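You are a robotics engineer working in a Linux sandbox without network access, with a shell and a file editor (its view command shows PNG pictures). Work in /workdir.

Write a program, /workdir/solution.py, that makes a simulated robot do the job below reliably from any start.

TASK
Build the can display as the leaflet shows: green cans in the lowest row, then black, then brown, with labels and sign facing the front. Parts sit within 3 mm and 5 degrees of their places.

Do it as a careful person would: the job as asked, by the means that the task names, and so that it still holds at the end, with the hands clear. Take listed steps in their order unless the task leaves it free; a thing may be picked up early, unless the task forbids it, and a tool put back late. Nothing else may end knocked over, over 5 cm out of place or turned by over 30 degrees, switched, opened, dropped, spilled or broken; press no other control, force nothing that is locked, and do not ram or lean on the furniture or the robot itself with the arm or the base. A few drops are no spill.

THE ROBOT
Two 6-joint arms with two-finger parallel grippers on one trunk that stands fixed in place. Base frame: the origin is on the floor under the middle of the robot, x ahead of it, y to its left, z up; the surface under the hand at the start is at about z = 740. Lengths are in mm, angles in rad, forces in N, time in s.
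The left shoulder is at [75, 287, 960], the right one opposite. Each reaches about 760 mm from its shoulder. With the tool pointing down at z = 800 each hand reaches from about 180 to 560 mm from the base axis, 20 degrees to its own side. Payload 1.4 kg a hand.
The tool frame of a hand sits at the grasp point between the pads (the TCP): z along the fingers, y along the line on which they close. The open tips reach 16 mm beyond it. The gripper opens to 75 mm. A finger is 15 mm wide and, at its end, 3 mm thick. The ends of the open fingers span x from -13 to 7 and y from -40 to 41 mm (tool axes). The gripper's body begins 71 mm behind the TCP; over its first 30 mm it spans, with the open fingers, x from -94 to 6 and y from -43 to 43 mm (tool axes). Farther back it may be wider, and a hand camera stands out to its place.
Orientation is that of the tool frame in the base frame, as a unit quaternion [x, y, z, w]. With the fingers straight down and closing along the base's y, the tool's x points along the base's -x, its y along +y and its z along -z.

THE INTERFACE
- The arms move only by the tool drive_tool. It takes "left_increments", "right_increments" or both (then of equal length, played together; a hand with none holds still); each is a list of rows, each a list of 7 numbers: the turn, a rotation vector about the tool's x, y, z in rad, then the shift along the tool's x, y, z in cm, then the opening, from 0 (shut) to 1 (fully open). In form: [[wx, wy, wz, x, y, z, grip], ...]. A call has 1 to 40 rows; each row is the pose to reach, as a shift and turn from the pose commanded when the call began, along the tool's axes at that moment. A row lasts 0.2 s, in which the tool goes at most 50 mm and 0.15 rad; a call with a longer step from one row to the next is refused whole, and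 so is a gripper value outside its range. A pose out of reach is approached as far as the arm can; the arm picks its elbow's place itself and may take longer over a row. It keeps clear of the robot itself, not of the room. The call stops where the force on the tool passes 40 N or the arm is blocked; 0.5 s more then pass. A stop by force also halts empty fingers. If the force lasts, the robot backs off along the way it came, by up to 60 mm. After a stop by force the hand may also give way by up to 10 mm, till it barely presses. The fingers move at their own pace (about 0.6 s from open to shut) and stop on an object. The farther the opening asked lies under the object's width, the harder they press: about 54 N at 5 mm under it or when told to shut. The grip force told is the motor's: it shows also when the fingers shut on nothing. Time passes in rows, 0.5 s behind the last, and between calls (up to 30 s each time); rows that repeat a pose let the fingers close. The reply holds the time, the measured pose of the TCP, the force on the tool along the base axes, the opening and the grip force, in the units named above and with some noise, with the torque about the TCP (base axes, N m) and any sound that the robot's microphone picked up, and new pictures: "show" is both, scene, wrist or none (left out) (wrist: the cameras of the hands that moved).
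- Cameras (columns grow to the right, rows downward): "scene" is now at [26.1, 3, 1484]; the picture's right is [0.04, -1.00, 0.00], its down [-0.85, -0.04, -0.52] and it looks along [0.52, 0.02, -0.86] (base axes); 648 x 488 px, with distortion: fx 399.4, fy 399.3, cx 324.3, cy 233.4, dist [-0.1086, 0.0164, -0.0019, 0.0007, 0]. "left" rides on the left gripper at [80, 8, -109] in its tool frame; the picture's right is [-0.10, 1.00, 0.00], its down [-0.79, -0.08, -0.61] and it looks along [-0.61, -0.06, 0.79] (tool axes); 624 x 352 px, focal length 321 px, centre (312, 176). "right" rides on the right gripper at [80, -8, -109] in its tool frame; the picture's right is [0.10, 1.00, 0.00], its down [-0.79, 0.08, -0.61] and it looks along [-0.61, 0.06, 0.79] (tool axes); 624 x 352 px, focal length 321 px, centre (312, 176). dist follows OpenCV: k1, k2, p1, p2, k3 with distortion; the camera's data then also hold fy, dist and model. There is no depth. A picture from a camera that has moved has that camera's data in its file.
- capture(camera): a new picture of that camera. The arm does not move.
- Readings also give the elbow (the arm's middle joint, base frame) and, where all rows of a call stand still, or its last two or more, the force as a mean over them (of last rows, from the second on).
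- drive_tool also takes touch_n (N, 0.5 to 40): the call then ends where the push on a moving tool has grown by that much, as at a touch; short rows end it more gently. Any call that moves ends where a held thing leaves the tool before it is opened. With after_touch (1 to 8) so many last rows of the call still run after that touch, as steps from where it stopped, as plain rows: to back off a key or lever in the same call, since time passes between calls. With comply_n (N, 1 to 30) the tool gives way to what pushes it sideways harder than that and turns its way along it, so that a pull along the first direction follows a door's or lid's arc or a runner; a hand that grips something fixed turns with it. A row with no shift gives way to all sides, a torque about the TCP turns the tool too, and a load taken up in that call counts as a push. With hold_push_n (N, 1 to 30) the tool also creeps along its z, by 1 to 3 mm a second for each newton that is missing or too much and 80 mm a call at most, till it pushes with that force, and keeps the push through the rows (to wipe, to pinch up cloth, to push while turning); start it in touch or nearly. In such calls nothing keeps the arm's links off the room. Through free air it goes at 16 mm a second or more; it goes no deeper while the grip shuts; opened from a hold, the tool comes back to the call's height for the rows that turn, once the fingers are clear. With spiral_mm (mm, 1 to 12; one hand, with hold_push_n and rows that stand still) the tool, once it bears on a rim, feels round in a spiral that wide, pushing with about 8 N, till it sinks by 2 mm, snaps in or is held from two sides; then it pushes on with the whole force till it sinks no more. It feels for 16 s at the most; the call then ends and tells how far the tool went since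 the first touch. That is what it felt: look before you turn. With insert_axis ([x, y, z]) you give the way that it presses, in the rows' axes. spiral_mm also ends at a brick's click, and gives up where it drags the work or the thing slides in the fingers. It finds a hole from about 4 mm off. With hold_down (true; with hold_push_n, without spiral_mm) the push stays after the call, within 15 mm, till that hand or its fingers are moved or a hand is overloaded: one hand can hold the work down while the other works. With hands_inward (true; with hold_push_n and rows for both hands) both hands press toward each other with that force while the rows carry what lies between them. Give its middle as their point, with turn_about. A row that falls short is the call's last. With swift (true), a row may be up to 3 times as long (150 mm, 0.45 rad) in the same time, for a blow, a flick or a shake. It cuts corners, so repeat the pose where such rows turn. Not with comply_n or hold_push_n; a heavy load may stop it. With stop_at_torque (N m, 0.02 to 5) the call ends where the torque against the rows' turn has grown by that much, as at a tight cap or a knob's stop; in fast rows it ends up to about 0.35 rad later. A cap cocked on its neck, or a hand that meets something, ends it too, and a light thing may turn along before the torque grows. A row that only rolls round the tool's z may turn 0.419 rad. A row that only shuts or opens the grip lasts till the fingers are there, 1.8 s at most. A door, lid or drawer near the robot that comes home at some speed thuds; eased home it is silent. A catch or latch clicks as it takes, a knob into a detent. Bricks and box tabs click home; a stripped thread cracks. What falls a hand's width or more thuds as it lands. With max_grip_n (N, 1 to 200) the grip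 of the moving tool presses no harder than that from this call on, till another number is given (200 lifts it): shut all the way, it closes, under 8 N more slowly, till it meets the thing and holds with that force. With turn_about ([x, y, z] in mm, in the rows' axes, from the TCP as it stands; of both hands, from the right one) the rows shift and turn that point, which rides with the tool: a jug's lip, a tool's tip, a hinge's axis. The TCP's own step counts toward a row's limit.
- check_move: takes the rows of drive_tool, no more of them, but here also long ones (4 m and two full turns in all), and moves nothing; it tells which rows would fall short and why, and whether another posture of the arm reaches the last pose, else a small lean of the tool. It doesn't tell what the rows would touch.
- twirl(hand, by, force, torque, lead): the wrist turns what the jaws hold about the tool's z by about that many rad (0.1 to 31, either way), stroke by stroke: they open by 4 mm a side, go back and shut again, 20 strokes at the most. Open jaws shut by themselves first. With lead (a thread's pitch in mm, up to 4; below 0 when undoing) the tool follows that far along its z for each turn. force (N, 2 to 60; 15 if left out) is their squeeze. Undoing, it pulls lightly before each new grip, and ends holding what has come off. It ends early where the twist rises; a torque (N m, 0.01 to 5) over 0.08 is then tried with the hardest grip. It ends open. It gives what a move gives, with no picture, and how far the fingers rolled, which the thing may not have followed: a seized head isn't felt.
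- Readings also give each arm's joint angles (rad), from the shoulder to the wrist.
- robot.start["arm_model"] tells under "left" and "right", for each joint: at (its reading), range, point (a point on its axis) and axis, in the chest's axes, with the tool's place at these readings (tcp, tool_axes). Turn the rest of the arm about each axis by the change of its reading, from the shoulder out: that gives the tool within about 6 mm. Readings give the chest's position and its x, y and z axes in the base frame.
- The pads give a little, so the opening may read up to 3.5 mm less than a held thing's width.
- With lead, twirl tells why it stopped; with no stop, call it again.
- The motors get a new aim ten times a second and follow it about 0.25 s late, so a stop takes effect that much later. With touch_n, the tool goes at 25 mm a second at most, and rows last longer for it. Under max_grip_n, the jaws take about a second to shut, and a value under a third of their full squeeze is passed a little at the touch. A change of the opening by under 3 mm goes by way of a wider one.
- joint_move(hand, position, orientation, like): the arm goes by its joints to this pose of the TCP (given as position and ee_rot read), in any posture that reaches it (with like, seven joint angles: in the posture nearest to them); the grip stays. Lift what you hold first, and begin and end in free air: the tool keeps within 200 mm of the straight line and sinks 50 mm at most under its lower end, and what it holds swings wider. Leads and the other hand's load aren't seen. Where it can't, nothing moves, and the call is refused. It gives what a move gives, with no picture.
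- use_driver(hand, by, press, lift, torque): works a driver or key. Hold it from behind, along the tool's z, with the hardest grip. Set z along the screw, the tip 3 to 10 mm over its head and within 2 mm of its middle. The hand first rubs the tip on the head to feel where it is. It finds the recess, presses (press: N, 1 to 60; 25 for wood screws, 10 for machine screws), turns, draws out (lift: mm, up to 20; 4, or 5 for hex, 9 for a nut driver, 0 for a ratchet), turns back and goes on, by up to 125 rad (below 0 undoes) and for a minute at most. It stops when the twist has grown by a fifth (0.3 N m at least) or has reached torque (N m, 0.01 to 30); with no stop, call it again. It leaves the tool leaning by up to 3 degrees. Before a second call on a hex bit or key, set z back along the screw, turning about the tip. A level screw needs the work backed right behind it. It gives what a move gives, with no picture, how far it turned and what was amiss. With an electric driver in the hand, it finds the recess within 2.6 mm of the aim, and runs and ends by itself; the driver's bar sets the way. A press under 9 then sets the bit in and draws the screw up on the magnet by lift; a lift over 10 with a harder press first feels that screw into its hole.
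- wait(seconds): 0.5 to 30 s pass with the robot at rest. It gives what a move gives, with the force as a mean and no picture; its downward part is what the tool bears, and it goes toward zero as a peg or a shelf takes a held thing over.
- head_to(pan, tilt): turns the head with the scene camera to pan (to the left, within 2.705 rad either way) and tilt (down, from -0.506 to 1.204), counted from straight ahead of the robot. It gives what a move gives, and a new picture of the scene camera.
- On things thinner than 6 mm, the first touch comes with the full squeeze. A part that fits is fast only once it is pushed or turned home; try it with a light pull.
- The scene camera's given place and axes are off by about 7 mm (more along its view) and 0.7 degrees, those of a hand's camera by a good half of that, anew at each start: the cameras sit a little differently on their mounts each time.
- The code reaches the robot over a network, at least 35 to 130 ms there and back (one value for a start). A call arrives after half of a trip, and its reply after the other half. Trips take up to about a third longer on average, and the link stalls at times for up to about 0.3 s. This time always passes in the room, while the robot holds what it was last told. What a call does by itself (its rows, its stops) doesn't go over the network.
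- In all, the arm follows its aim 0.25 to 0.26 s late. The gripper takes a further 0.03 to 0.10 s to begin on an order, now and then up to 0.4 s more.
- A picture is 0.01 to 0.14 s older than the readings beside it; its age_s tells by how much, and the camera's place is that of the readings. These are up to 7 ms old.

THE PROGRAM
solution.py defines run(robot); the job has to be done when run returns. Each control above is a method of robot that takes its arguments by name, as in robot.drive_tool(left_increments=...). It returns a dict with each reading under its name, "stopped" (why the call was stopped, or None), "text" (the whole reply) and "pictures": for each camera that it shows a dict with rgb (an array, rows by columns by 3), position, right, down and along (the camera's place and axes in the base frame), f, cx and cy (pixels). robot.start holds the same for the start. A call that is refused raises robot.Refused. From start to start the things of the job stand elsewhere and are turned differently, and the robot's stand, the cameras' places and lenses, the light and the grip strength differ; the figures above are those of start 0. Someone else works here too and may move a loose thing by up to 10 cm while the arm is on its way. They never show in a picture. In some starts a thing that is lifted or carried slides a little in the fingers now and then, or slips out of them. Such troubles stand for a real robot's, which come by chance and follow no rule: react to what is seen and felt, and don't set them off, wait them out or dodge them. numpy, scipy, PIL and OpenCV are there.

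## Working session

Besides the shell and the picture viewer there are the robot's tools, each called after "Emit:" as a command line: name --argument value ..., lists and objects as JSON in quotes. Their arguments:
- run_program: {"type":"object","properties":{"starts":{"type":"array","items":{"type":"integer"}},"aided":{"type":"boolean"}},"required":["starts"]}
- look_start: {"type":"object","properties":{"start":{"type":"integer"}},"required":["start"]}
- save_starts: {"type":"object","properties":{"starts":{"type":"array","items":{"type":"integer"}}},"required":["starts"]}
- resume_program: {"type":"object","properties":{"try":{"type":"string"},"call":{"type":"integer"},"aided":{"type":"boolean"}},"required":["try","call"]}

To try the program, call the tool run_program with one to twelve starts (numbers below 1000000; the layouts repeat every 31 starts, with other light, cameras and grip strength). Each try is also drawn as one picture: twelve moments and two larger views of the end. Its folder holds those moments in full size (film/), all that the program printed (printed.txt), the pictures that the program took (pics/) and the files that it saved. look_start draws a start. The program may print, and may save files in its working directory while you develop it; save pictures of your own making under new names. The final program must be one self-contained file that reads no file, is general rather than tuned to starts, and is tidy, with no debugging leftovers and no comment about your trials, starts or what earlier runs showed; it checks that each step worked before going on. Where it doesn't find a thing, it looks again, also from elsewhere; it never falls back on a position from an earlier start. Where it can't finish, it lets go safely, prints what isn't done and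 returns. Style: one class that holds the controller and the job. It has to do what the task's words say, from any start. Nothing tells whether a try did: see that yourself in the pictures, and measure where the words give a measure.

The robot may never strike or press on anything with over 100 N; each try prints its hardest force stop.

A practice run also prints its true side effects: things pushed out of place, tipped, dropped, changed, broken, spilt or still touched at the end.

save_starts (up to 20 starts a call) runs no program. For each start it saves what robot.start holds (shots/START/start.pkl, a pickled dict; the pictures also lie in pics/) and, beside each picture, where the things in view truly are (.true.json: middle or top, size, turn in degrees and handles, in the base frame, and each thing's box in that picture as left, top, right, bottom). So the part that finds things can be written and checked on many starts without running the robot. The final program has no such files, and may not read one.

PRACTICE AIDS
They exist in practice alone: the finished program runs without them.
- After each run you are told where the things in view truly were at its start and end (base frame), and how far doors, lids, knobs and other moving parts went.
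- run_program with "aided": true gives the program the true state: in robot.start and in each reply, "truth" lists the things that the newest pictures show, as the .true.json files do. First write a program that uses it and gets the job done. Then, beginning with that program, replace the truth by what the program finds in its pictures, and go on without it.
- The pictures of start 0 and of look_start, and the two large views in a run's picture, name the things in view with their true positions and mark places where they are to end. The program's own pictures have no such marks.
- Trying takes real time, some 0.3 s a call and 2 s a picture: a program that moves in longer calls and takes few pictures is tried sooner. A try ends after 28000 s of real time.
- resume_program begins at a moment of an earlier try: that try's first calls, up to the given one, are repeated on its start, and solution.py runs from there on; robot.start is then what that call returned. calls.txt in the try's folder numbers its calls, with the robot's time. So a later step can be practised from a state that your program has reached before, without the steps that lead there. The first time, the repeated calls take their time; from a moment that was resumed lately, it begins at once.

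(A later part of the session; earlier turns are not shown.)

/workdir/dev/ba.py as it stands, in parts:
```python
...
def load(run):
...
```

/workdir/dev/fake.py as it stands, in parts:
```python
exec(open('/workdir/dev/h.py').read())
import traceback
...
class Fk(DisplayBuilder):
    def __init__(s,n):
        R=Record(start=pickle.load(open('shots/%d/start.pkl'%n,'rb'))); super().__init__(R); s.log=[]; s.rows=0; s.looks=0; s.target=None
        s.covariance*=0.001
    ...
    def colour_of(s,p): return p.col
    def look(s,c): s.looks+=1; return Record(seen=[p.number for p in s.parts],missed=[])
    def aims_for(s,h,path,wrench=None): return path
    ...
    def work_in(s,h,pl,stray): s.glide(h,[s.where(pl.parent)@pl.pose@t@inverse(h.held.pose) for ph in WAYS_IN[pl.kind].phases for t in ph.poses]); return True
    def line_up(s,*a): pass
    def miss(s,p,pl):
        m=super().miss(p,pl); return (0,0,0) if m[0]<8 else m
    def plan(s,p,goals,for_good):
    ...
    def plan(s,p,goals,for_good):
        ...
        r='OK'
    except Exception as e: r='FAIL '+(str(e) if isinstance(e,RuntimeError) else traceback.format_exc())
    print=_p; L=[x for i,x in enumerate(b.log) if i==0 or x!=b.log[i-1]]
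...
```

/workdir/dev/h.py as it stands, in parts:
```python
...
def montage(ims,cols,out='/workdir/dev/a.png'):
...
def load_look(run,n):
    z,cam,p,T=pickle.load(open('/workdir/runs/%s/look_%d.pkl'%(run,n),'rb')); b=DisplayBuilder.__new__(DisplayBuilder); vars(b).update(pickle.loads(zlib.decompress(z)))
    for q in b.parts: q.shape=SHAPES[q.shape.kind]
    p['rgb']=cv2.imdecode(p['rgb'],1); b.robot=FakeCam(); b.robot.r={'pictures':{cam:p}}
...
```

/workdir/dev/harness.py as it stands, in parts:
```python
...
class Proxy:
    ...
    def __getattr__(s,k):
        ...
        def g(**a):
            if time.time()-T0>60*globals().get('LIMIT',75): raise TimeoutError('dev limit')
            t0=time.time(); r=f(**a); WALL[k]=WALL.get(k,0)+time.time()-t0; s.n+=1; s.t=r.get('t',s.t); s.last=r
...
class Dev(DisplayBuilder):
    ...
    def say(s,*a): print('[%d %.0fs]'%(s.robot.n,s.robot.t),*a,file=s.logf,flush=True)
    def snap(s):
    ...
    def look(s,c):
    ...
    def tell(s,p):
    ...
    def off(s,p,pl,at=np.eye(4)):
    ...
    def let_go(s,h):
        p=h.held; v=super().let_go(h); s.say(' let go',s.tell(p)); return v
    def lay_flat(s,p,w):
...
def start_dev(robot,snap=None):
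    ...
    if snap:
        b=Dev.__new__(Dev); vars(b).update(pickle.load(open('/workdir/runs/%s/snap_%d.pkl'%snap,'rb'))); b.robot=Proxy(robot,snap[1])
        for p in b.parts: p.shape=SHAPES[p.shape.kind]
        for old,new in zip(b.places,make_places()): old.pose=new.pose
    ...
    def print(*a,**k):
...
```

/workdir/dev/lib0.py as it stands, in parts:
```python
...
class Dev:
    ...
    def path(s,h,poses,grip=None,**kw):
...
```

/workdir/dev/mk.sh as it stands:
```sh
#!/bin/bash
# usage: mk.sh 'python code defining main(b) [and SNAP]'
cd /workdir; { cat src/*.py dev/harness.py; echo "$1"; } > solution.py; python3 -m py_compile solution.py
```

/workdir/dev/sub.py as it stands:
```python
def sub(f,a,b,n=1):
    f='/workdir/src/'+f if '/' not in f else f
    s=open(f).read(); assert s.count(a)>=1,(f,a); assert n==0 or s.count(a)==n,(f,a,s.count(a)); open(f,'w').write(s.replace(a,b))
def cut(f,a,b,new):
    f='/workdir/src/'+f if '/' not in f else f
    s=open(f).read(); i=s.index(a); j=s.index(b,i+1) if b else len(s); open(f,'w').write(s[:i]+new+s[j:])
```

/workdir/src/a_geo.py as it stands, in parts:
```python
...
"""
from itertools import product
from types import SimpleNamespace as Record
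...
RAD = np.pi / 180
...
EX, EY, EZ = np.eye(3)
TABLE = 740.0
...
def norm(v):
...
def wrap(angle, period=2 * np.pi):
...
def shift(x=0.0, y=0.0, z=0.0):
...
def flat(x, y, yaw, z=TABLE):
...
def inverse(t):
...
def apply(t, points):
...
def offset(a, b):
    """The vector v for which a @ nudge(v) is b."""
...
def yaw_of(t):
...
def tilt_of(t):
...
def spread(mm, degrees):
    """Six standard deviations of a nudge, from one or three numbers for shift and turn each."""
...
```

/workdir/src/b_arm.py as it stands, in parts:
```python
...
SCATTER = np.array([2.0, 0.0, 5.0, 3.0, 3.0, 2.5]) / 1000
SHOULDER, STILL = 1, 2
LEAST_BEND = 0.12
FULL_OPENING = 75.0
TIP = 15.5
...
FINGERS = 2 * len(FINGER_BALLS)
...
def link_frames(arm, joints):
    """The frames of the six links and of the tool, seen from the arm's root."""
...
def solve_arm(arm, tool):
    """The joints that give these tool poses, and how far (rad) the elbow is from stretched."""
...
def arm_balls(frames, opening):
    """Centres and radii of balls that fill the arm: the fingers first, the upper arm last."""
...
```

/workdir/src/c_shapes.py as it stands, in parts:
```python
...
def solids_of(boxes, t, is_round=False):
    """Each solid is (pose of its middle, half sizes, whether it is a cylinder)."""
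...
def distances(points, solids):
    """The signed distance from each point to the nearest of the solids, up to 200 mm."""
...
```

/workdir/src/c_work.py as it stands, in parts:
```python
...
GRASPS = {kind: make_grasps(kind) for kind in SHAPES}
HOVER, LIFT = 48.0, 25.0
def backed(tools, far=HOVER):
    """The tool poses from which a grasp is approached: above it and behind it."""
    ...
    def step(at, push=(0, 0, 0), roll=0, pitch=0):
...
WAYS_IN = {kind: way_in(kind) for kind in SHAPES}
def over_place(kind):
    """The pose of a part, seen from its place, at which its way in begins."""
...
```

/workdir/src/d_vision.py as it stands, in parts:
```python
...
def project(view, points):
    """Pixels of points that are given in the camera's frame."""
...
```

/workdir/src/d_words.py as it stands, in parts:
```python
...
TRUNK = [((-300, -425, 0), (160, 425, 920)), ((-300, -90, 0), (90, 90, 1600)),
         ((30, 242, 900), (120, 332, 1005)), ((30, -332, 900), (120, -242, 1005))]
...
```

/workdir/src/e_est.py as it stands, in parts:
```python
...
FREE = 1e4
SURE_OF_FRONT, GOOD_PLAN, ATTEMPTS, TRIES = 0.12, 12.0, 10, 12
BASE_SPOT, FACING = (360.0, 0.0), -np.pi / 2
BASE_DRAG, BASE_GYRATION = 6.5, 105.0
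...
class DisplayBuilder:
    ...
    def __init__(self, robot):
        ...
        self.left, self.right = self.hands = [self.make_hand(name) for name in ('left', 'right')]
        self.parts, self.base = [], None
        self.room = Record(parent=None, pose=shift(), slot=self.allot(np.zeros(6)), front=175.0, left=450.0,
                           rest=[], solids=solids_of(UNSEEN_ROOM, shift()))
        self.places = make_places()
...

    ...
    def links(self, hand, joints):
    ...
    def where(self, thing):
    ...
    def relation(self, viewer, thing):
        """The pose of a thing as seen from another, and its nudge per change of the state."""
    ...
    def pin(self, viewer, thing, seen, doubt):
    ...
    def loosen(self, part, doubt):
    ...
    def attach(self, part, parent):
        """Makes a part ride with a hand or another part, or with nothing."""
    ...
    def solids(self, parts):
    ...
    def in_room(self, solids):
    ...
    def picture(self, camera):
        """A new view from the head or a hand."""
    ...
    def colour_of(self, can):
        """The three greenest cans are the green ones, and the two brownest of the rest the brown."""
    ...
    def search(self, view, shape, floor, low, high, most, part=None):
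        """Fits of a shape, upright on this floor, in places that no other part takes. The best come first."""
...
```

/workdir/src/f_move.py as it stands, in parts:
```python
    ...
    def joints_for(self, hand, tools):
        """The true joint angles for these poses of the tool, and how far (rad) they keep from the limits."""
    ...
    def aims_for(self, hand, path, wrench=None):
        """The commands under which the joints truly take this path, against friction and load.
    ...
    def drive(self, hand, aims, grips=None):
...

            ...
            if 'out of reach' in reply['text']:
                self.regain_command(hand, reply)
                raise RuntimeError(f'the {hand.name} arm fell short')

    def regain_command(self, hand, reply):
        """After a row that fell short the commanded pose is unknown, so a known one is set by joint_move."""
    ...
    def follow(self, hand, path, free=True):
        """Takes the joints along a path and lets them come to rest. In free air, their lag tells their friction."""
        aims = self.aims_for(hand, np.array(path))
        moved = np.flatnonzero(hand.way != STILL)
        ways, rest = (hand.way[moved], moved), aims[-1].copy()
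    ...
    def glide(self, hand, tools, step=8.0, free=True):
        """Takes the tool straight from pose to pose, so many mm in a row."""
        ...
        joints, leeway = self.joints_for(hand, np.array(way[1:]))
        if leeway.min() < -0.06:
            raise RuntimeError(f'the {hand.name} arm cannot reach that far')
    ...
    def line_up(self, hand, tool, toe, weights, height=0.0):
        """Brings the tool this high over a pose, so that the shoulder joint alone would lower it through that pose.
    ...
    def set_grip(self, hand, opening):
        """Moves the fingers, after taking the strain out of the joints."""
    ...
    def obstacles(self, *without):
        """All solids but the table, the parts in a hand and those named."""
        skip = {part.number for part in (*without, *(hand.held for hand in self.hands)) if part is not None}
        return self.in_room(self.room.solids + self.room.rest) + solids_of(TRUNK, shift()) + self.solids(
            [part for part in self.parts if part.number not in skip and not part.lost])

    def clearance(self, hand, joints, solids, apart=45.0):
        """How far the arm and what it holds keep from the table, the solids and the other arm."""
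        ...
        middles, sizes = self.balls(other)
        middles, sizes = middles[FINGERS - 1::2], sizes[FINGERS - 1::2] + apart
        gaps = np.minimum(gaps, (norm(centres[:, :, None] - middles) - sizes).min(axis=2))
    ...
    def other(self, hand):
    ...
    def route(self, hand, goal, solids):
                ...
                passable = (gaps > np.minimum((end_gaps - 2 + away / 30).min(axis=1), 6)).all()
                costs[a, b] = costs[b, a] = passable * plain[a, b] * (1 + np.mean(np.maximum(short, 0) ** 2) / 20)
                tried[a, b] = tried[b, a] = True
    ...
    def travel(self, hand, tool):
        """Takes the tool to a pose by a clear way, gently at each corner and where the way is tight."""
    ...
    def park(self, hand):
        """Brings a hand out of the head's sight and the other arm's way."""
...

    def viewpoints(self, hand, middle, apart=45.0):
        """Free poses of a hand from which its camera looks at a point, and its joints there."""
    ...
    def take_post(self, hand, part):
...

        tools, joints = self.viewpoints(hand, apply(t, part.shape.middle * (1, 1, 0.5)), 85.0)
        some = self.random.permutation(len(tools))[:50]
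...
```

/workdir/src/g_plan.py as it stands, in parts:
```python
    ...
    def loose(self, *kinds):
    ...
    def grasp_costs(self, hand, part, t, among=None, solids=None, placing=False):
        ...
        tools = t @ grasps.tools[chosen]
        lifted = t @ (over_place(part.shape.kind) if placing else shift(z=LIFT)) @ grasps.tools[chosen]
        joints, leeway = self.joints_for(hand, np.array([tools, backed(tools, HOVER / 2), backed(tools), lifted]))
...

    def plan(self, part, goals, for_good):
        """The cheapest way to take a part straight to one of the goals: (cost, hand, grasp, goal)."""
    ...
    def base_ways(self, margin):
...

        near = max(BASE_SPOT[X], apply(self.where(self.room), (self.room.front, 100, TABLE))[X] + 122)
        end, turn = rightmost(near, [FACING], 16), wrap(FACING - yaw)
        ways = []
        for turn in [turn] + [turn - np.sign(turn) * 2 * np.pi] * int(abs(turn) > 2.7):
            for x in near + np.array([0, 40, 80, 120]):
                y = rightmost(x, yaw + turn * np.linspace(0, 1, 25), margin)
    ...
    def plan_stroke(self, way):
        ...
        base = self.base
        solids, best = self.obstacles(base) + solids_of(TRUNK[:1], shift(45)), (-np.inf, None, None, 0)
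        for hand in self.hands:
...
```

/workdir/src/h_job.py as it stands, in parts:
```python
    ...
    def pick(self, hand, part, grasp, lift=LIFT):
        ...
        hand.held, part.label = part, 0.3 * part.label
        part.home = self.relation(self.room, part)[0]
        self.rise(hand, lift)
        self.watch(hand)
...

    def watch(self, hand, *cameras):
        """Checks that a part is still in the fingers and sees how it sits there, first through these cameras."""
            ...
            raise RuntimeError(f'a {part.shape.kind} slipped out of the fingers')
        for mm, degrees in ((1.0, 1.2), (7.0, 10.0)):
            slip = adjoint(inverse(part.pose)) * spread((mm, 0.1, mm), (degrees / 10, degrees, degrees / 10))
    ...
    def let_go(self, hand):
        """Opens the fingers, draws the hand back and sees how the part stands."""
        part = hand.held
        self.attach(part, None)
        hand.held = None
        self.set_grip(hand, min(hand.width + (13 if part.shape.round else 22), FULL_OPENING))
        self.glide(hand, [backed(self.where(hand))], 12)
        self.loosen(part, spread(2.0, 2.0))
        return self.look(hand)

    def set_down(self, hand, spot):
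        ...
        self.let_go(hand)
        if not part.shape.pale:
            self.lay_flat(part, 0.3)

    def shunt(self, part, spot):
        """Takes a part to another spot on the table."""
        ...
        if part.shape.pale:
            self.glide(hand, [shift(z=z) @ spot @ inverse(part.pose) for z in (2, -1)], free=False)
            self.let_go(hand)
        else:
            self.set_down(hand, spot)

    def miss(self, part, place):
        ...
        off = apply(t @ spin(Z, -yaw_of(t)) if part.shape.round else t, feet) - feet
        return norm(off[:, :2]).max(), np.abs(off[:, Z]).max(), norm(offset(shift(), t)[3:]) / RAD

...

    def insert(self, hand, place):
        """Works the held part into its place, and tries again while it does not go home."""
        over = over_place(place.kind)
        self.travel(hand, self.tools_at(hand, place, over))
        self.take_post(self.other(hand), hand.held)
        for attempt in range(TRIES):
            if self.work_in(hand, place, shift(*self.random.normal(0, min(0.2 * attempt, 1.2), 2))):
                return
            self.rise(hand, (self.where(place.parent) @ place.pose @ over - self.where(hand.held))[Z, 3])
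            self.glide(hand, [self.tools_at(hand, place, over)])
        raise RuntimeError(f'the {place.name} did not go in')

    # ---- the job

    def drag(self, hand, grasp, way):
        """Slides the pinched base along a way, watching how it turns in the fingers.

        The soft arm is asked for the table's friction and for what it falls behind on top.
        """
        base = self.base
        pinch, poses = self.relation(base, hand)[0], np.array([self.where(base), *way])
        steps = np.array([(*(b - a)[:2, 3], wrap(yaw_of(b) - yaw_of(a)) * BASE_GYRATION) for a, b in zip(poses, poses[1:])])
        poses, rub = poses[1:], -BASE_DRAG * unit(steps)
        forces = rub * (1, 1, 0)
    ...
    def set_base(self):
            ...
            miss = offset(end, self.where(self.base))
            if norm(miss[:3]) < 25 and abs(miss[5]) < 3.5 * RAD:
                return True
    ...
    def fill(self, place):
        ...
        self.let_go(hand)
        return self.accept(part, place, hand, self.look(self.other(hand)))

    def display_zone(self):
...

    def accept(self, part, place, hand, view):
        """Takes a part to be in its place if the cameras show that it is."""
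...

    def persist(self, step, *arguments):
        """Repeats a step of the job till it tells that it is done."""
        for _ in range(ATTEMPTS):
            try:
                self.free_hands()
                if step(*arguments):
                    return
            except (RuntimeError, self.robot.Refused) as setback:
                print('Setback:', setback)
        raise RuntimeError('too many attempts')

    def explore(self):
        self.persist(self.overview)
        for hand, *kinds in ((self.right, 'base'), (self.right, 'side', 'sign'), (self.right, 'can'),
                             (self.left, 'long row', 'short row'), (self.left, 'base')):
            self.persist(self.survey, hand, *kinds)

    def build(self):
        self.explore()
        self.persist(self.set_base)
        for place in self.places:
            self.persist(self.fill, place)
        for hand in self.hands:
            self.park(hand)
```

```bash
cd /workdir; cat > /tmp/e2.py <<'EOF'
import sys; sys.path.insert(0,'/workdir/dev')
from sub import *
sub('b_arm.py',"SHOULDER, STILL = 1, 2\n","SHOULDER, STILL = 1, 2\nWRIST_LEAD = 0.8\n")
sub('e_est.py',"BASE_SPOT, FACING = (360.0, 0.0), -np.pi / 2","BASE_SPOT, FACING = (415.0, 0.0), -np.pi / 2")
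sub('e_est.py',"        self.parts, self.base = [], None\n","        self.parts, self.base = [], None\n        self.setbacks, self.shyness = 0, 8.0\n")
sub('f_move.py','''        """Takes the joints along a path and lets them come to rest. In free air, their lag tells their friction."""
        aims = self.aims_for(hand, np.array(path))
''','''        """Takes the joints along a path, the slow wrist ahead, and lets them come to rest.

        In free air, their lag then tells their friction.
        """
        aims = self.aims_for(hand, np.array(path))
        aims[:-1, 3:] += WRIST_LEAD * np.diff(path, axis=0)[:, 3:]
''')
sub('f_move.py',"""                self.regain_command(hand, reply)
""","""                self.shyness += 6
                self.regain_command(hand, reply)
""")
sub('f_move.py',"if leeway.min() < -0.06:","if leeway.min() < -0.25:")
sub('f_move.py',"""        return self.in_room(self.room.solids + self.room.rest) + solids_of(TRUNK, shift()) + self.solids(
""","""        trunk = solids_of(TRUNK + np.outer((-1, 1), (self.shyness,) * 3), shift())
        return self.in_room(self.room.solids + self.room.rest) + trunk + self.solids(
""")
sub('f_move.py',"def clearance(self, hand, joints, solids, apart=45.0):","def clearance(self, hand, joints, solids, apart=37.0):")
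sub('f_move.py',"sizes[FINGERS - 1::2] + apart","sizes[FINGERS - 1::2] + apart + self.shyness")
sub('f_move.py',"def viewpoints(self, hand, middle, apart=45.0):","def viewpoints(self, hand, middle, apart=37.0):")
sub('f_move.py',"(1, 1, 0.5)), 85.0)","(1, 1, 0.5)), 77.0)")
sub('f_move.py',"np.mean(np.maximum(short, 0) ** 2) / 20)","np.mean(np.maximum(short, 0) ** 2) / 10)")
cut('g_plan.py',"        lifted = t @ (over_place","    def plan(self",'''        if placing:
            lifted = t @ np.array([[over_place(part.shape.kind)], [WAYS_IN[part.shape.kind].touch]]) @ grasps.tools[chosen]
        else:
            lifted = [shift(z=LIFT) @ tools]
        joints, leeway = self.joints_for(hand, np.array([tools, backed(tools, HOVER / 2), backed(tools), *lifted]))
        leeway = leeway.min(axis=0)
        chosen, joints, leeway = chosen[leeway > 0.02], joints[:, leeway > 0.02], leeway[leeway > 0.02]
        if len(chosen):
            openings = np.minimum(grasps.openings, grasps.widths + 12) if placing else grasps.openings
            centres, radii = arm_balls(self.links(hand, joints), openings[chosen])
            gaps = distances(centres, self.obstacles(part) if solids is None else solids)
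            own = distances(centres[:3, :, FINGERS:], solids_of(part.shape.boxes, t, part.shape.round))
            gaps[:3, :, FINGERS:] = np.minimum(gaps[:3, :, FINGERS:], own)
            gaps[..., FINGERS:] = np.minimum(gaps, centres[..., Z] - TABLE)[..., FINGERS:] - 3
            gaps = (gaps - radii).min(axis=(0, 2))
            strain = 0.12 / (leeway + 0.04) + 18 / np.maximum(gaps, 1) + 0.5 * np.abs(joints[0, :, 4] - np.pi / 2) ** 2
            whim = self.random.exponential(0.3 * self.setbacks, len(chosen))
            costs[chosen] = np.where(gaps > 1.5, grasps.costs[chosen] + strain + whim, np.inf)
        return costs

''')
sub('g_plan.py',"solids_of(TRUNK[:1], shift(45))","solids_of(TRUNK[:1], shift(37 + self.shyness))")
sub('g_plan.py',"""        near = max(BASE_SPOT[X], apply(self.where(self.room), (self.room.front, 100, TABLE))[X] + 122)
        end, turn = rightmost(near, [FACING], 16), wrap(FACING - yaw)
        ways = []
""","""        nearest = max(BASE_SPOT[X] - 55, apply(self.where(self.room), (self.room.front, 100, TABLE))[X] + 122)
        ends = [(x, rightmost(x, [FACING], 16)) for x in np.maximum(BASE_SPOT[X] - np.arange(0, 60, 10), nearest)]
        near, end = min(ends, key=lambda end: np.inf if end[Y] is None else end[Y] - end[X])
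        turn, ways = wrap(FACING - yaw), []
""")
sub('g_plan.py',"for x in near + np.array([0, 40, 80, 120]):","for x in {near, *nearest + np.array([0, 40, 80, 120])}:")
J='h_job.py'
sub(J,"if norm(miss[:3]) < 25 and abs(miss[5]) < 3.5 * RAD:","if abs(miss[X]) < 25 and abs(miss[Y]) < 14 and abs(miss[5]) < 3.5 * RAD:")
sub(J,"""        part.home = self.relation(self.room, part)[0]
""","""        if part.shape.pale and abs(offset(part.home, self.relation(self.room, part)[0])[Y]) < 20:
            part.home = self.relation(self.room, part)[0]
""")
sub(J,'''        """Opens the fingers, draws the hand back and sees how the part stands."""
        part = hand.held
        self.attach(part, None)
        hand.held = None
        self.set_grip(hand, min(hand.width + (13 if part.shape.round else 22), FULL_OPENING))
        self.glide(hand, [backed(self.where(hand))], 12)
        self.loosen(part, spread(2.0, 2.0))
        return self.look(hand)
''','''        """Opens the fingers and draws the hand back."""
        part = hand.held
        self.attach(part, None)
        self.loosen(part, spread(2.0, 2.0))
        hand.held = None
        self.set_grip(hand, min(hand.width + (13 if part.shape.round else 22), FULL_OPENING))
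        self.glide(hand, [backed(self.where(hand))], 12)
''')
sub(J,"""        if not part.shape.pale:
            self.lay_flat(part, 0.3)
""","""        self.lay_flat(part, 0.3)
        self.look(hand)
""")
sub(J,"""for z in (2, -1)], free=False)
            self.let_go(hand)
""","""for z in (2, -1)], free=False)
            self.let_go(hand)
            self.look(hand)
""")
sub(J,"return norm(off[:, :2]).max(), np.abs(off[:, Z]).max(),","return norm(off[:, :2]).max(), off[:, Z].max(),")
cut(J,"    def insert(self","    # ---- the job",'''    def insert(self, hand, place):
        """Works the held part into its place, and tries again while it does not go home."""
        over, posted = over_place(place.kind), False
        for attempt in range(TRIES):
            try:
                if attempt:
                    self.rise(hand, max((self.tools_at(hand, place, over) - self.where(hand))[Z, 3], 0))
                if posted:
                    self.glide(hand, [self.tools_at(hand, place, over)])
                else:
                    self.park(self.other(hand))
                    self.travel(hand, self.tools_at(hand, place, over))
                    self.take_post(self.other(hand), hand.held)
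                posted = attempt % 4 < 3
                if self.work_in(hand, place, shift(*self.random.normal(0, min(0.2 * attempt, 1.2), 2))):
                    return
            except RuntimeError as setback:
                print('Setback:', setback)
                posted = False
                self.check_hold(hand)
        raise RuntimeError(f'the {place.name} did not go in')

''')
cut(J,"    def watch(self","        for mm, degrees in",'''    def check_hold(self, hand):
        if hand.held is not None and hand.opening < hand.width - 3:
            self.attach(hand.held, None)
            hand.held.lost, hand.held = True, None
        if hand.held is None:
            raise RuntimeError(f'a part slipped out of the {hand.name} hand')

    def watch(self, hand, *cameras):
        """Checks that a part is still in the fingers and sees how it sits there, first through these cameras."""
        self.check_hold(hand)
        part = hand.held
''')
sub(J,"""        return self.accept(part, place, hand, self.look(self.other(hand)))
""","""        return self.accept(part, place, hand)
""")
cut(J,"    def accept(self","    def persist",'''    def accept(self, part, place, hand):
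        """Takes a part to be in its place if the cameras show that it is."""
        seen = self.look(self.other(hand)).seen + self.look(hand).seen
        for attempt in range(3):
            if attempt:
                self.loosen(part, spread(1.5, 2.0) * attempt)
                view = self.peek(hand, self.points_of([part]))
                seen = view.seen if view else []
            if part.number in seen and self.sits(part, place):
                place.part, part.place = part, place
                self.attach(part, self.base)
                play = spread((0.6, 0.6, 0.4), (0.4, 0.4, FREE if part.shape.round else 0.3))
                self.pin(self.base, part, place.pose, play)
                return True
        return False

    def sits(self, part, place):
        beside, above, turn = self.miss(part, place)
        return beside < 3.5 and above < 2.5 and turn < 3.2 and (place.colour is None or self.colour_of(part) == place.colour)

    def inspect(self):
        """Looks the display over and gives up the places whose part is not right. Tells whether all are."""
        doubted = self.places
        for hand in (*self.hands, *self.hands):
            for place in doubted:
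                self.loosen(place.part, spread(1.0, 1.0))
            self.park(self.other(hand))
            points = self.points_of([place.part for place in doubted])
            views = [self.peek(hand, points, -self.where(self.base)[:3, Y]) for _ in range(2)]
            seen = [number for view in views if view for number in view.seen]
            doubted = [place for place in doubted if place.part.number not in seen or not self.sits(place.part, place)]
            if not doubted:
                return True
        for place in doubted:
            part, place.part = place.part, None
            self.attach(part, None)
            self.loosen(part, spread(4.0, 4.0))
            part.place = None
        return False

    def free_hands(self):
        """Sets down what a hand still holds, where it can be taken again."""
        for hand in self.hands:
            part = hand.held
            if part is None:
                continue
            self.watch(hand)
            self.rise(hand, LIFT)
            if part.shape.pale:
                self.insert(hand, Record(name='panel', kind='side', parent=self.room, pose=part.home))
                self.let_go(hand)
                continue
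            self.park(self.other(hand))
            spots = self.free_spots(part, self.display_zone())
            spots = spots[self.joints_for(hand, spots @ inverse(part.pose))[1] > 0.1][:300]
            if not len(spots):
                raise RuntimeError(f'there is no room to set a {part.shape.kind} down')
            above = self.joints_for(hand, shift(z=LIFT) @ spots @ inverse(part.pose))[0]
            self.set_down(hand, spots[self.clearance(hand, above, self.obstacles()).argmax()])

    def stand_down(self, hand):
        """Lowers what a hand holds till it rests on something, lets go and takes the hand out of the way."""
        if hand.held is not None:
            hull = apply(self.where(hand.held), hand.held.shape.hull) - np.arange(400)[:, None, None] * EZ
            gaps = np.minimum(distances(hull, self.obstacles()), hull[..., Z] - TABLE).min(axis=1)
            self.glide(hand, [shift(z=-np.argmax(gaps < 0)) @ self.where(hand)], 5, free=False)
            self.let_go(hand)
        self.park(hand)
        return True

''')
cut(J,"    def persist",None,'''    def persist(self, step, *arguments):
        """Repeats a step of the job till it tells that it is done."""
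        self.setbacks = 0
        for _ in range(ATTEMPTS):
            try:
                if step != self.stand_down:
                    self.free_hands()
                if step(*arguments):
                    return
            except (RuntimeError, self.robot.Refused) as setback:
                print('Setback:', setback)
                self.setbacks += 1
        raise GivenUp

    def explore(self):
        self.persist(self.overview)
        for hand, *kinds in ((self.right, 'base'), (self.right, 'side', 'sign'), (self.right, 'can'),
                             (self.left, 'long row', 'short row'), (self.left, 'base')):
            self.persist(self.survey, hand, *kinds)

    def complete(self):
        """Fills the empty places in the leaflet's order. Tells whether the display is right then."""
        for place in self.places:
            if place.part is None:
                self.persist(self.fill, place)
        return self.inspect()

    def build(self):
        with suppress(GivenUp):
            self.explore()
            self.persist(self.set_base)
            self.persist(self.complete)
        for hand in sorted(self.hands, key=lambda hand: hand.held is None):
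            with suppress(GivenUp):
                self.persist(self.stand_down, hand)
        missing = [place.name for place in self.places if place.part is None]
        print('Not done: ' + ', '.join(missing) if missing else 'The display is built.')
''')
sub(J,"raise GivenUp","raise TimeoutError")
sub(J,"suppress(GivenUp)","suppress(TimeoutError)",2)
sub('a_geo.py',"from itertools import product","from contextlib import suppress\nfrom itertools import product")
H='/workdir/dev/harness.py'
sub(H,"raise TimeoutError('dev limit')","raise OSError('dev limit')")
sub(H,"p=h.held; v=super().let_go(h); s.say(' let go',s.tell(p)); return v","p=h.held; super().let_go(h); s.say(' let go',s.tell(p))\n    def inspect(s):\n        s.snap(); s.say('INSPECT'); r=super().inspect(); s.say('INSPECTED',r); return r")
sub(H,"        for p in b.parts: p.shape","        vars(b).setdefault('setbacks',0); vars(b).setdefault('shyness',8.)\n        for p in b.parts: p.shape")
sub('/workdir/dev/h.py',"    for q in b.parts: q.shape","    vars(b).setdefault('setbacks',0); vars(b).setdefault('shyness',8.)\n    for q in b.parts: q.shape")
F='/workdir/dev/fake.py'
sub(F,"R=Record(start=","R=Record(Refused=KeyError,start=")
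sub(F,"str(e) if isinstance(e,RuntimeError)","str(e) if isinstance(e,TimeoutError)")
sub(F,"    def line_up(s,*a): pass\n","    def line_up(s,*a): pass\n    def take_post(s,*a): pass\n")
sub(F,"Record(seen=[p.number for p in s.parts],missed=[])","Record(seen=[p.number for p in s.parts],missed=[],odd=[])")
EOF
python3 /tmp/e2.py; cat > dev/fk.sh <<'EOF'
#!/bin/bash
cd /workdir; export OMP_NUM_THREADS=1 OPENBLAS_NUM_THREADS=1
python3 dev/fake.py ${1:-14} $(seq 0 2 30) > /tmp/f0.txt 2>&1 & python3 dev/fake.py ${1:-14} $(seq 1 2 30) > /tmp/f1.txt 2>&1; wait
sort -n /tmp/f0.txt /tmp/f1.txt > /tmp/f.txt
EOF
chmod +x dev/fk.sh; OMP_NUM_THREADS=1 timeout 200 python3 dev/fake.py 14 12
```

```text
12 FAIL  96s cpu, 239 s, 79 looks: [shunt(279,362)>(270,366) L:lo3/0$2] [shunt(370,334)>(371,384) L:lo7/0$2] R:ba0/30 drag(360,57,177) L:ba0/30 drag(395,21,-90) | L:si1/40$5 | R:si2/40$4 | L:lo7/0$2 | L:lo3/10$2 | L:sh11/10$4 | [shunt(338,-305)>(339,-306) R:ca12/10$2] [shunt(339,-306)>(337,-308) R:ca12/10$2] !no sign is within reach!
```

```bash
cd /workdir; cat > /tmp/t.py <<'EOF'
import sys; sys.argv=['x']; __name__='m'; exec(open('/workdir/dev/fake.py').read())
b=Fk(12); b.base.pose=flat(395,21,FACING)
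for pl in b.places[:5]:
    p=b.loose(pl.kind)[0]; p.pose=b.where(b.base)@pl.pose; p.place=pl
pl=b.places[5]; p=b.loose('sign')[0]; goal=b.where(b.base)@pl.pose
for h in b.hands:
  for c in (b.grasp_costs(h,p,b.where(p)),b.grasp_costs(h,p,goal,placing=True)):
    print(h.name); print('\n'.join(' | '.join(' '.join('%3.0f'%v if np.isfinite(v) else '  .' for v in r) for r in x) for x in c.reshape(9,2,12)))
EOF
OMP_NUM_THREADS=1 python3 /tmp/t.py | tail -20
```

```text
right
  .   .   .   .   .   .   .   .   .   .   .   . |   5   5   5   5   5   5   6   .   .   .   .   .
  .   .   .   .   .   .   .   .   .   .   .   . |   4   4   4   4   4   4   5   .   .   .   .   .
  .   .   .   .   .   .   .   .   .   .   .   . |   3   3   3   3   3   3   4   .   .   .   .   .
  .   .   .   .   .   .   .   .   .   .   .   . |   2   2   2   2   2   2   3   .   .   .   .   .
  .   .   .   .   .   .   .   .   .   .   .   . |   1   1   1   1   2   2   3   .   .   .   .   .
  .   .   .   .   .   .   .   .   .   .   .   . |   2   2   2   2   5   .   .   .   .   .   .   .
  .   .   .   .   .   .   .   .   .   .   .   . |   3   3   5   .   .   .   .   .   .   .   .   .
  .   .   .   .   .   .   .   .   .   .   .   . |   5   .   .   .   .   .   .   .   .   .   .   .
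  .   .   .   .   .   .   .   .   .   .   .   . |   .   .   .   .   .   .   .   .   .   .   .   .
right
  .   .   .   .   .   .   .   .   .   .   .   . |   .   .   .   .   .   .   .   .   .   .   .   .
  .   .   .   .   .   .   .   .   .   .   .   . |   .   .   .   .   .   .   .   .   .   .   .   .
  .   .   .   .   .   .   .   .   .   .   .   . |   .   .   .   .   .   .   .   .   .   .   .   .
  .   .   .   .   .   .   .   .   .   .   .   . |   .   .   .   .   .   .   .   .   .   .   .   .
  .   .   .   .   .   .   .   .   .   .   .   . |   .   .   .   .   .   .   .   .   .   .   .   .
  .   .   .   .   .   .   .   .   .   .   .   . |   .   .   .   .   .   .   .   .   .   .   .   .
  .   .   .   .   .   .   .   .   .   .   .   . |   .   .   .   .   .   .   .   .   .   .   .   .
  .   .   .   .   .   .   .   .   .   .   .   . |   .   .   .   .   .   .   .   .   .   .   .   .
  .   .   .   .   .   .   .   .   .   .   .   . |   .   .   .   .   .   .   .   .   .   .   .   .
```

```bash
cd /workdir; cat >> /tmp/t.py <<'EOF'
print([(n,int(r[0]),None if r[2] is None else (int(r[2][0,3]),int(r[2][1,3]),int(yaw_of(r[2])/RAD))) for n,r in (ROOMS.items() if hasattr(ROOMS,'items') else enumerate(ROOMS))])
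h=b.right; G=GRASPS['sign']
for i in (4*24+12,4*24+14,4*24+16,4*24+18, 4*24+2):
  for t in (goal@G.tools[i], goal@over_place('sign')@G.tools[i]):
    J,l=b.joints_for(h,t); C,R=arm_balls(b.links(h,J),17); g=distances(C,b.obstacles(p))-R; print(i,J,'%.2f %.1f'%(l,g.min()),g.argmin(),C[g.argmin()])
print(h.arm.limits.T)
EOF
OMP_NUM_THREADS=1 python3 /tmp/t.py | tail -14
```

```text
  .   .   .   .   .   .   .   .   .   .   .   . |   .   .   .   .   .   .   .   .   .   .   .   .
[(0, 248, (700, -50, 2)), (1, 203, (687, -92, 0)), (2, 205, (680, 17, 0)), (3, 213, (695, 102, 0)), (4, 250, (670, 115, 8)), (5, 255, (722, 177, 2)), (6, 205, (622, -22, 4)), (7, 193, (575, 80, -12)), (8, 255, (697, -120, 8)), (9, 245, (677, 12, -6)), (10, 215, (655, 0, -2)), (11, 208, (687, 37, 2)), (12, 183, (572, 87, -10)), (13, 208, (612, -10, -10)), (14, 300, (740, 140, -12)), (15, 255, (680, -50, 2)), (16, 258, (690, -25, 4)), (17, 208, (697, 190, 2)), (18, 200, (642, 45, 0)), (19, 213, (692, 2, 0)), (20, 203, (637, -25, -2)), (21, 203, (657, 162, 2)), (22, 255, (717, -100, 4)), (23, 253, (737, 55, -4)), (24, 183, (620, 5, 0)), (25, 260, (645, 82, 0)), (26, 258, (672, 35, -4)), (27, 205, (682, 77, -4)), (28, 245, (725, 37, 4)), (29, 205, (645, 45, 0)), (30, 250, (735, 37, 0))]
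108 [ 0.71  1.17  0.24  1.73  1.57 -0.86] -0.24 19.2 64 [ 180.45 -197.26 1018.03]
108 [ 0.78  1.07  0.24  1.68  1.72 -0.81] -0.19 15.0 64 [ 168.24 -193.71 1031.82]
110 [ 0.66  1.15  0.24  1.64  1.43 -0.9 ] -0.17 18.9 64 [ 183.37 -203.27 1021.6 ]
110 [ 0.74  1.04  0.24  1.59  1.58 -0.85] -0.17 14.4 64 [ 170.72 -199.78 1035.98]
112 [ 0.62  1.13  0.24  1.56  1.29 -0.92] -0.17 19.5 64 [ 186.72 -209.53 1023.92]
112 [ 0.69  0.85  0.58  1.33  1.43 -0.89] 0.16 15.3 64 [ 162.41 -215.59 1059.02]
114 [ 0.57  1.12  0.24  1.47  1.14 -0.93] -0.17 11.9 57 [ 501.73  -15.07 1122.11]
114 [ 0.64  0.66  0.95  1.05  1.27 -0.91] 0.44 24.2 64 [ 149.75 -233.36 1078.71]
98 [0.62 1.15 0.24 1.86 1.71 2.2 ] -0.37 20.1 64 [ 187.39 -208.79 1021.79]
98 [0.69 1.03 0.24 1.82 1.84 2.27] -0.33 14.8 64 [ 174.7  -205.18 1036.87]
[[-2.58 -1.54  0.36 -1.54  0.03 -2.06]
 [ 3.02  2.06  3.05  1.54  3.11  2.06]]
```

```bash
cd /workdir; dev/mk.sh "
import re
def main(b):
    h=b.right; out=[]; b.robot.say=lambda *a:0
    def row(t):
        s=offset(h.command,t); return [float(v) for v in (*s[3:],*s[:3]/10,0.9)]
    k=0
    for y in (100,0,-120,-300,-420):
      for z in (780,825,860):
        for hd,tilt in ((0,10),(0,25),(30,10),(35,25),(-30,20),(60,20),(-60,20),(90,10),(-90,10),(150,10),(-130,10),(0,45)):
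            t=shift(380,y,z)@spin(Z,hd*RAD)@spin(Y,-tilt*RAD)@DOWN; e=shift(-230)@t
            J,l=b.joints_for(h,np.array([t,shift(-120)@t]))
            if l.min()<0: continue
            r=b.robot.check_move(right_increments=[row(shift(z=100)@t),row(t),row(e)])
            out.append((t,r['text']))
            if k<3: _print(r['text'][:400])
            k+=1
    pickle.dump((h.arm,out),open('out.pkl','wb'))
"
```

```text
(no output)
```

Emit:
run_program --starts '[6]' --aided true

```text
start 6: the program ran to its end; ended at 8 s after 137 calls; force stops 0; side effects: none; picture: runs/030_start6/film.png
truly, at the start (base frame, mm): display base middle [378.0, 50.0, 752.0], turned -85.0 degrees; stepped side middle [435.0, -140.0, 835.0], turned 0.0 degrees; stepped side middle [435.0, -185.0, 835.0], turned 0.0 degrees; three-well shelf middle [299.0, 351.0, 746.0], turned 95.0 degrees; slim sweet corn tuna can middle [305.0, -305.0, 768.0], turned -125.0 degrees; slim sweet corn tuna can middle [390.0, -424.0, 768.0], turned -83.0 degrees; slim sweet corn tuna can middle [657.0, -297.0, 768.0], turned -25.0 degrees; three-well shelf middle [452.0, 340.0, 746.0], turned -91.0 degrees; slim hot pepper tuna can middle [305.0, -401.0, 768.0], turned -56.0 degrees; slim hot pepper tuna can middle [487.0, -309.0, 768.0], turned -15.0 degrees; slim hot pepper tuna can middle [654.0, -382.0, 768.0], turned -110.0 degrees; two-well shelf middle [650.0, 352.0, 746.0], turned -86.0 degrees; slim sweet pepper tuna can middle [388.0, -305.0, 768.0], turned -45.0 degrees; slim sweet pepper tuna can middle [512.0, -387.0, 768.0], turned -126.0 degrees; header sign middle [435.0, -230.0, 778.0], turned -180.0 degrees; tuna fillet tin middle [290.0, -530.0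, 753.0], turned -87.0 degrees
truly, at the end (base frame, mm): display base middle [378.0, 50.0, 752.0], turned -85.0 degrees; stepped side middle [435.0, -140.0, 835.0], turned 0.0 degrees; stepped side middle [435.0, -185.0, 835.0], turned 0.0 degrees; three-well shelf middle [299.0, 351.0, 746.0], turned 95.0 degrees; slim sweet corn tuna can middle [305.0, -305.0, 768.0], turned -125.0 degrees; slim sweet corn tuna can middle [390.0, -424.0, 768.0], turned -83.0 degrees; slim sweet corn tuna can middle [657.0, -297.0, 768.0], turned -25.0 degrees; three-well shelf middle [452.0, 340.0, 746.0], turned -91.0 degrees; slim hot pepper tuna can middle [305.0, -401.0, 768.0], turned -56.0 degrees; slim hot pepper tuna can middle [487.0, -309.0, 768.0], turned -15.0 degrees; slim hot pepper tuna can middle [654.0, -382.0, 768.0], turned -110.0 degrees; two-well shelf middle [650.0, 352.0, 746.0], turned -86.0 degrees; slim sweet pepper tuna can middle [388.0, -305.0, 768.0], turned -45.0 degrees; slim sweet pepper tuna can middle [512.0, -387.0, 768.0], turned -126.0 degrees; header sign middle [435.0, -230.0, 778.0], turned -180.0 degrees; tuna fillet tin middle [290.0, -530.0, 753.0], turned -87.0 degrees
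right hand would fall short: row 1, 2, 3 (row 1: the arm would meet the other arm; short by 144.0 mm and 0.052 rad; no clear posture reaches the last pose from here)
right hand would fall short: row 1, 2, 3 (row 1: the arm would meet the other arm; short by 140.0 mm and 0.105 rad; no clear posture reaches the last pose from here)
right hand would fall short: row 1, 2, 3 (row 1: the arm would meet the other arm; short by 151.0 mm and 0.122 rad; no clear posture reaches the last pose from here)
wall 52 cpu 1 {'check_move': 52} calls 137 t 0 placed 0
```

```bash
cd /workdir; cat > /tmp/t.py <<'EOF'
exec(open('/workdir/dev/h.py').read()); import re
arm,out=pickle.load(open('runs/030_start6/out.pkl','rb'))
for t,x in out:
    m=re.search(r'\(row 3: (.*?); short by ([\d.]+) mm and ([\d.]+)',x)
    if not m or 'body' not in m[1]: continue
    e=shift(-230+float(m[2]))@t; J,_=solve_arm(arm,shift(*-arm.root)@e); C,R=arm_balls(shift(*arm.root)@link_frames(arm,J),67); g=distances(C[:-2],solids_of(TRUNK[:1],shift()))-R[:-2]; i=g.argmin()
    print('%4.0f %4.0f %3.0f h%4.0f t%2.0f|%4.0f b%d x%3.0f z%3.0f'%(*e[:3,3],np.arctan2(t[1,2],t[0,2])/RAD,180-tilt_of(t)/RAD,g[i],i,C[i,0],C[i,2]))
EOF
python3 /tmp/t.py | paste - - | head -70
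```

```text
 186 -120 780 h   0 t10| -67 b54 x 79 z882	 309 -120 780 h   0 t25| -10 b54 x179 z851
 212 -120 780 h  30 t10| -67 b54 x119 z882	 283 -120 780 h  35 t25| -13 b54 x176 z851
 284 -120 780 h -30 t20| -12 b54 x177 z862	 233 -120 780 h  60 t20| -18 b54 x171 z862
 246 -120 780 h -60 t20|  -5 b54 x184 z862	 229 -120 780 h  90 t10|  14 b15 x185 z834
 324 -120 780 h   0 t45| -11 b54 x178 z802	 178 -120 825 h   0 t10| -22 b54 x 71 z927
 188 -120 825 h   0 t25| -53 b54 x 58 z896	 202 -120 825 h  30 t10| -22 b54 x109 z927
 215 -120 825 h  35 t25| -53 b54 x108 z896	 208 -120 825 h -30 t20| -42 b54 x101 z907
 222 -120 825 h  60 t20| -29 b54 x160 z907	 222 -120 825 h -60 t20| -29 b54 x160 z907
 219 -120 825 h  90 t10|   4 b15 x175 z879	 324 -120 825 h   0 t45| -11 b54 x178 z847
 172 -120 860 h   0 t10|  -6 b15 x165 z914	 172 -120 860 h   0 t25| -20 b15 x151 z910
 192 -120 860 h  30 t10|  -8 b15 x163 z914	 195 -120 860 h  35 t25| -19 b15 x152 z910
 192 -120 860 h -30 t20| -16 b33 x155 z911	 205 -120 860 h  60 t20| -13 b15 x158 z911
 205 -120 860 h -60 t20| -13 b33 x158 z911	 209 -120 860 h  90 t10|  -6 b15 x165 z914
 172 -120 860 h   0 t45| -67 b54 x 26 z882	 226 -300 780 h   0 t10| -67 b54 x119 z882
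 310 -300 780 h   0 t25|  -9 b54 x180 z851	 210 -300 780 h  30 t10| -67 b54 x117 z882
 282 -300 780 h  35 t25| -14 b54 x175 z851	 285 -300 780 h -30 t20| -11 b54 x178 z862
 232 -300 780 h  60 t20| -19 b54 x170 z862	 245 -300 780 h -60 t20|  -6 b54 x183 z862
 229 -300 780 h  90 t10|  14 b15 x185 z834	 229 -300 780 h -90 t10|  14 b33 x185 z834
 242 -300 825 h   0 t10| -22 b54 x135 z927	 248 -300 825 h   0 t25| -53 b54 x118 z896
 202 -300 825 h  30 t10| -22 b54 x109 z927	 215 -300 825 h  35 t25| -53 b54 x108 z896
 211 -300 825 h -30 t20| -42 b54 x104 z907	 221 -300 825 h  60 t20| -30 b54 x159 z907
 222 -300 825 h -60 t20| -29 b54 x160 z907	 220 -300 825 h  90 t10|   5 b15 x176 z879
 220 -300 825 h -90 t10|   5 b33 x176 z879	 249 -300 860 h   0 t10|  13 b54 x142 z962
 267 -300 860 h   0 t25| -18 b54 x137 z931	 192 -300 860 h  30 t10|  -8 b15 x163 z914
 193 -300 860 h  35 t25| -21 b15 x150 z910	 219 -300 860 h -30 t20|  -7 b54 x112 z942
 205 -300 860 h  60 t20| -13 b15 x158 z911	 205 -300 860 h -60 t20| -13 b33 x158 z911
 209 -300 860 h  90 t10|  -6 b15 x165 z914	 209 -300 860 h -90 t10|  -6 b33 x165 z914
 262 -300 860 h   0 t45| -67 b54 x116 z882	 185 -420 780 h   0 t10| -34 b54 x 78 z882
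 310 -420 780 h   0 t25|  -9 b54 x180 z851	 210 -420 780 h  30 t10|   9 b56 x172 z914
 226 -420 780 h  35 t25|   7 b39 x184 z862	 285 -420 780 h -30 t20| -11 b54 x178 z862
 232 -420 780 h  60 t20|  14 b15 x185 z831	 245 -420 780 h -60 t20|  -6 b54 x183 z862
 229 -420 780 h -90 t10|  14 b33 x185 z834	 257 -420 780 h-130 t10|  21 b48 x191 z878
 324 -420 780 h   0 t45| -11 b54 x178 z802	 177 -420 825 h   0 t10| -22 b54 x 70 z927
 188 -420 825 h   0 t25| -34 b54 x 58 z896	 202 -420 825 h  30 t10|   2 b15 x173 z879
 215 -420 825 h  35 t25|  -4 b39 x173 z907	 199 -420 825 h -30 t20| -42 b54 x 92 z907
 221 -420 825 h  60 t20|   3 b15 x174 z876	 221 -420 825 h -60 t20| -30 b54 x159 z907
 220 -420 825 h -90 t10|   5 b33 x176 z879	 228 -420 825 h-130 t10|  -4 b35 x167 z887
 324 -420 825 h   0 t45| -11 b54 x178 z847	 172 -420 860 h   0 t10|  -6 b15 x165 z914
 170 -420 860 h   0 t25| -21 b15 x149 z910	 190 -420 860 h  30 t10| -10 b15 x161 z914
 193 -420 860 h  35 t25| -21 b15 x150 z910	 219 -420 860 h -30 t20|  -7 b54 x112 z942
 205 -420 860 h  60 t20| -13 b15 x158 z911	 211 -420 860 h -60 t20|  -7 b54 x149 z942
 209 -420 860 h -90 t10|  -6 b33 x165 z914	 206 -420 860 h-130 t10| -13 b32 x154 z898
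 171 -420 860 h   0 t45| -34 b54 x 25 z882	
```

```bash
cd /workdir; cat > /tmp/t.py <<'EOF'
exec(open('/workdir/dev/h.py').read())
ims=[]
for run,n in (('028_start12',522),('028_start12',535),('028_start12',521),('028_start12',563)):
    import os
    while not os.path.exists('runs/%s/look_%d.pkl'%(run,n)): n+=1
    b,c,T=load_look(run,n); v=b.picture(c); C=b.where(v); im=np.clip(v.image*1.6,0,255).astype(np.uint8)[:,:,::-1].copy()
    for z,x,col in ((850,155,(0,255,0)),(920,160,(0,0,255)),(885,155,(255,255,0))):
        P=apply(inverse(C),[(x,y,z) for y in range(-425,426,15)]+[(xx,y,z) for y in (-425,425) for xx in range(-50,x,15)]); P=P[P[:,2]>20]
        for u in project(v,P): cv2.circle(im,tuple(np.round(u).astype(int)),1,col,-1)
    ims.append(im[::-1,::-1] if c.name!='scene' else im[196:,40:664])
montage(ims,2)
EOF
python3 /tmp/t.py
```

```text
(no output)
```

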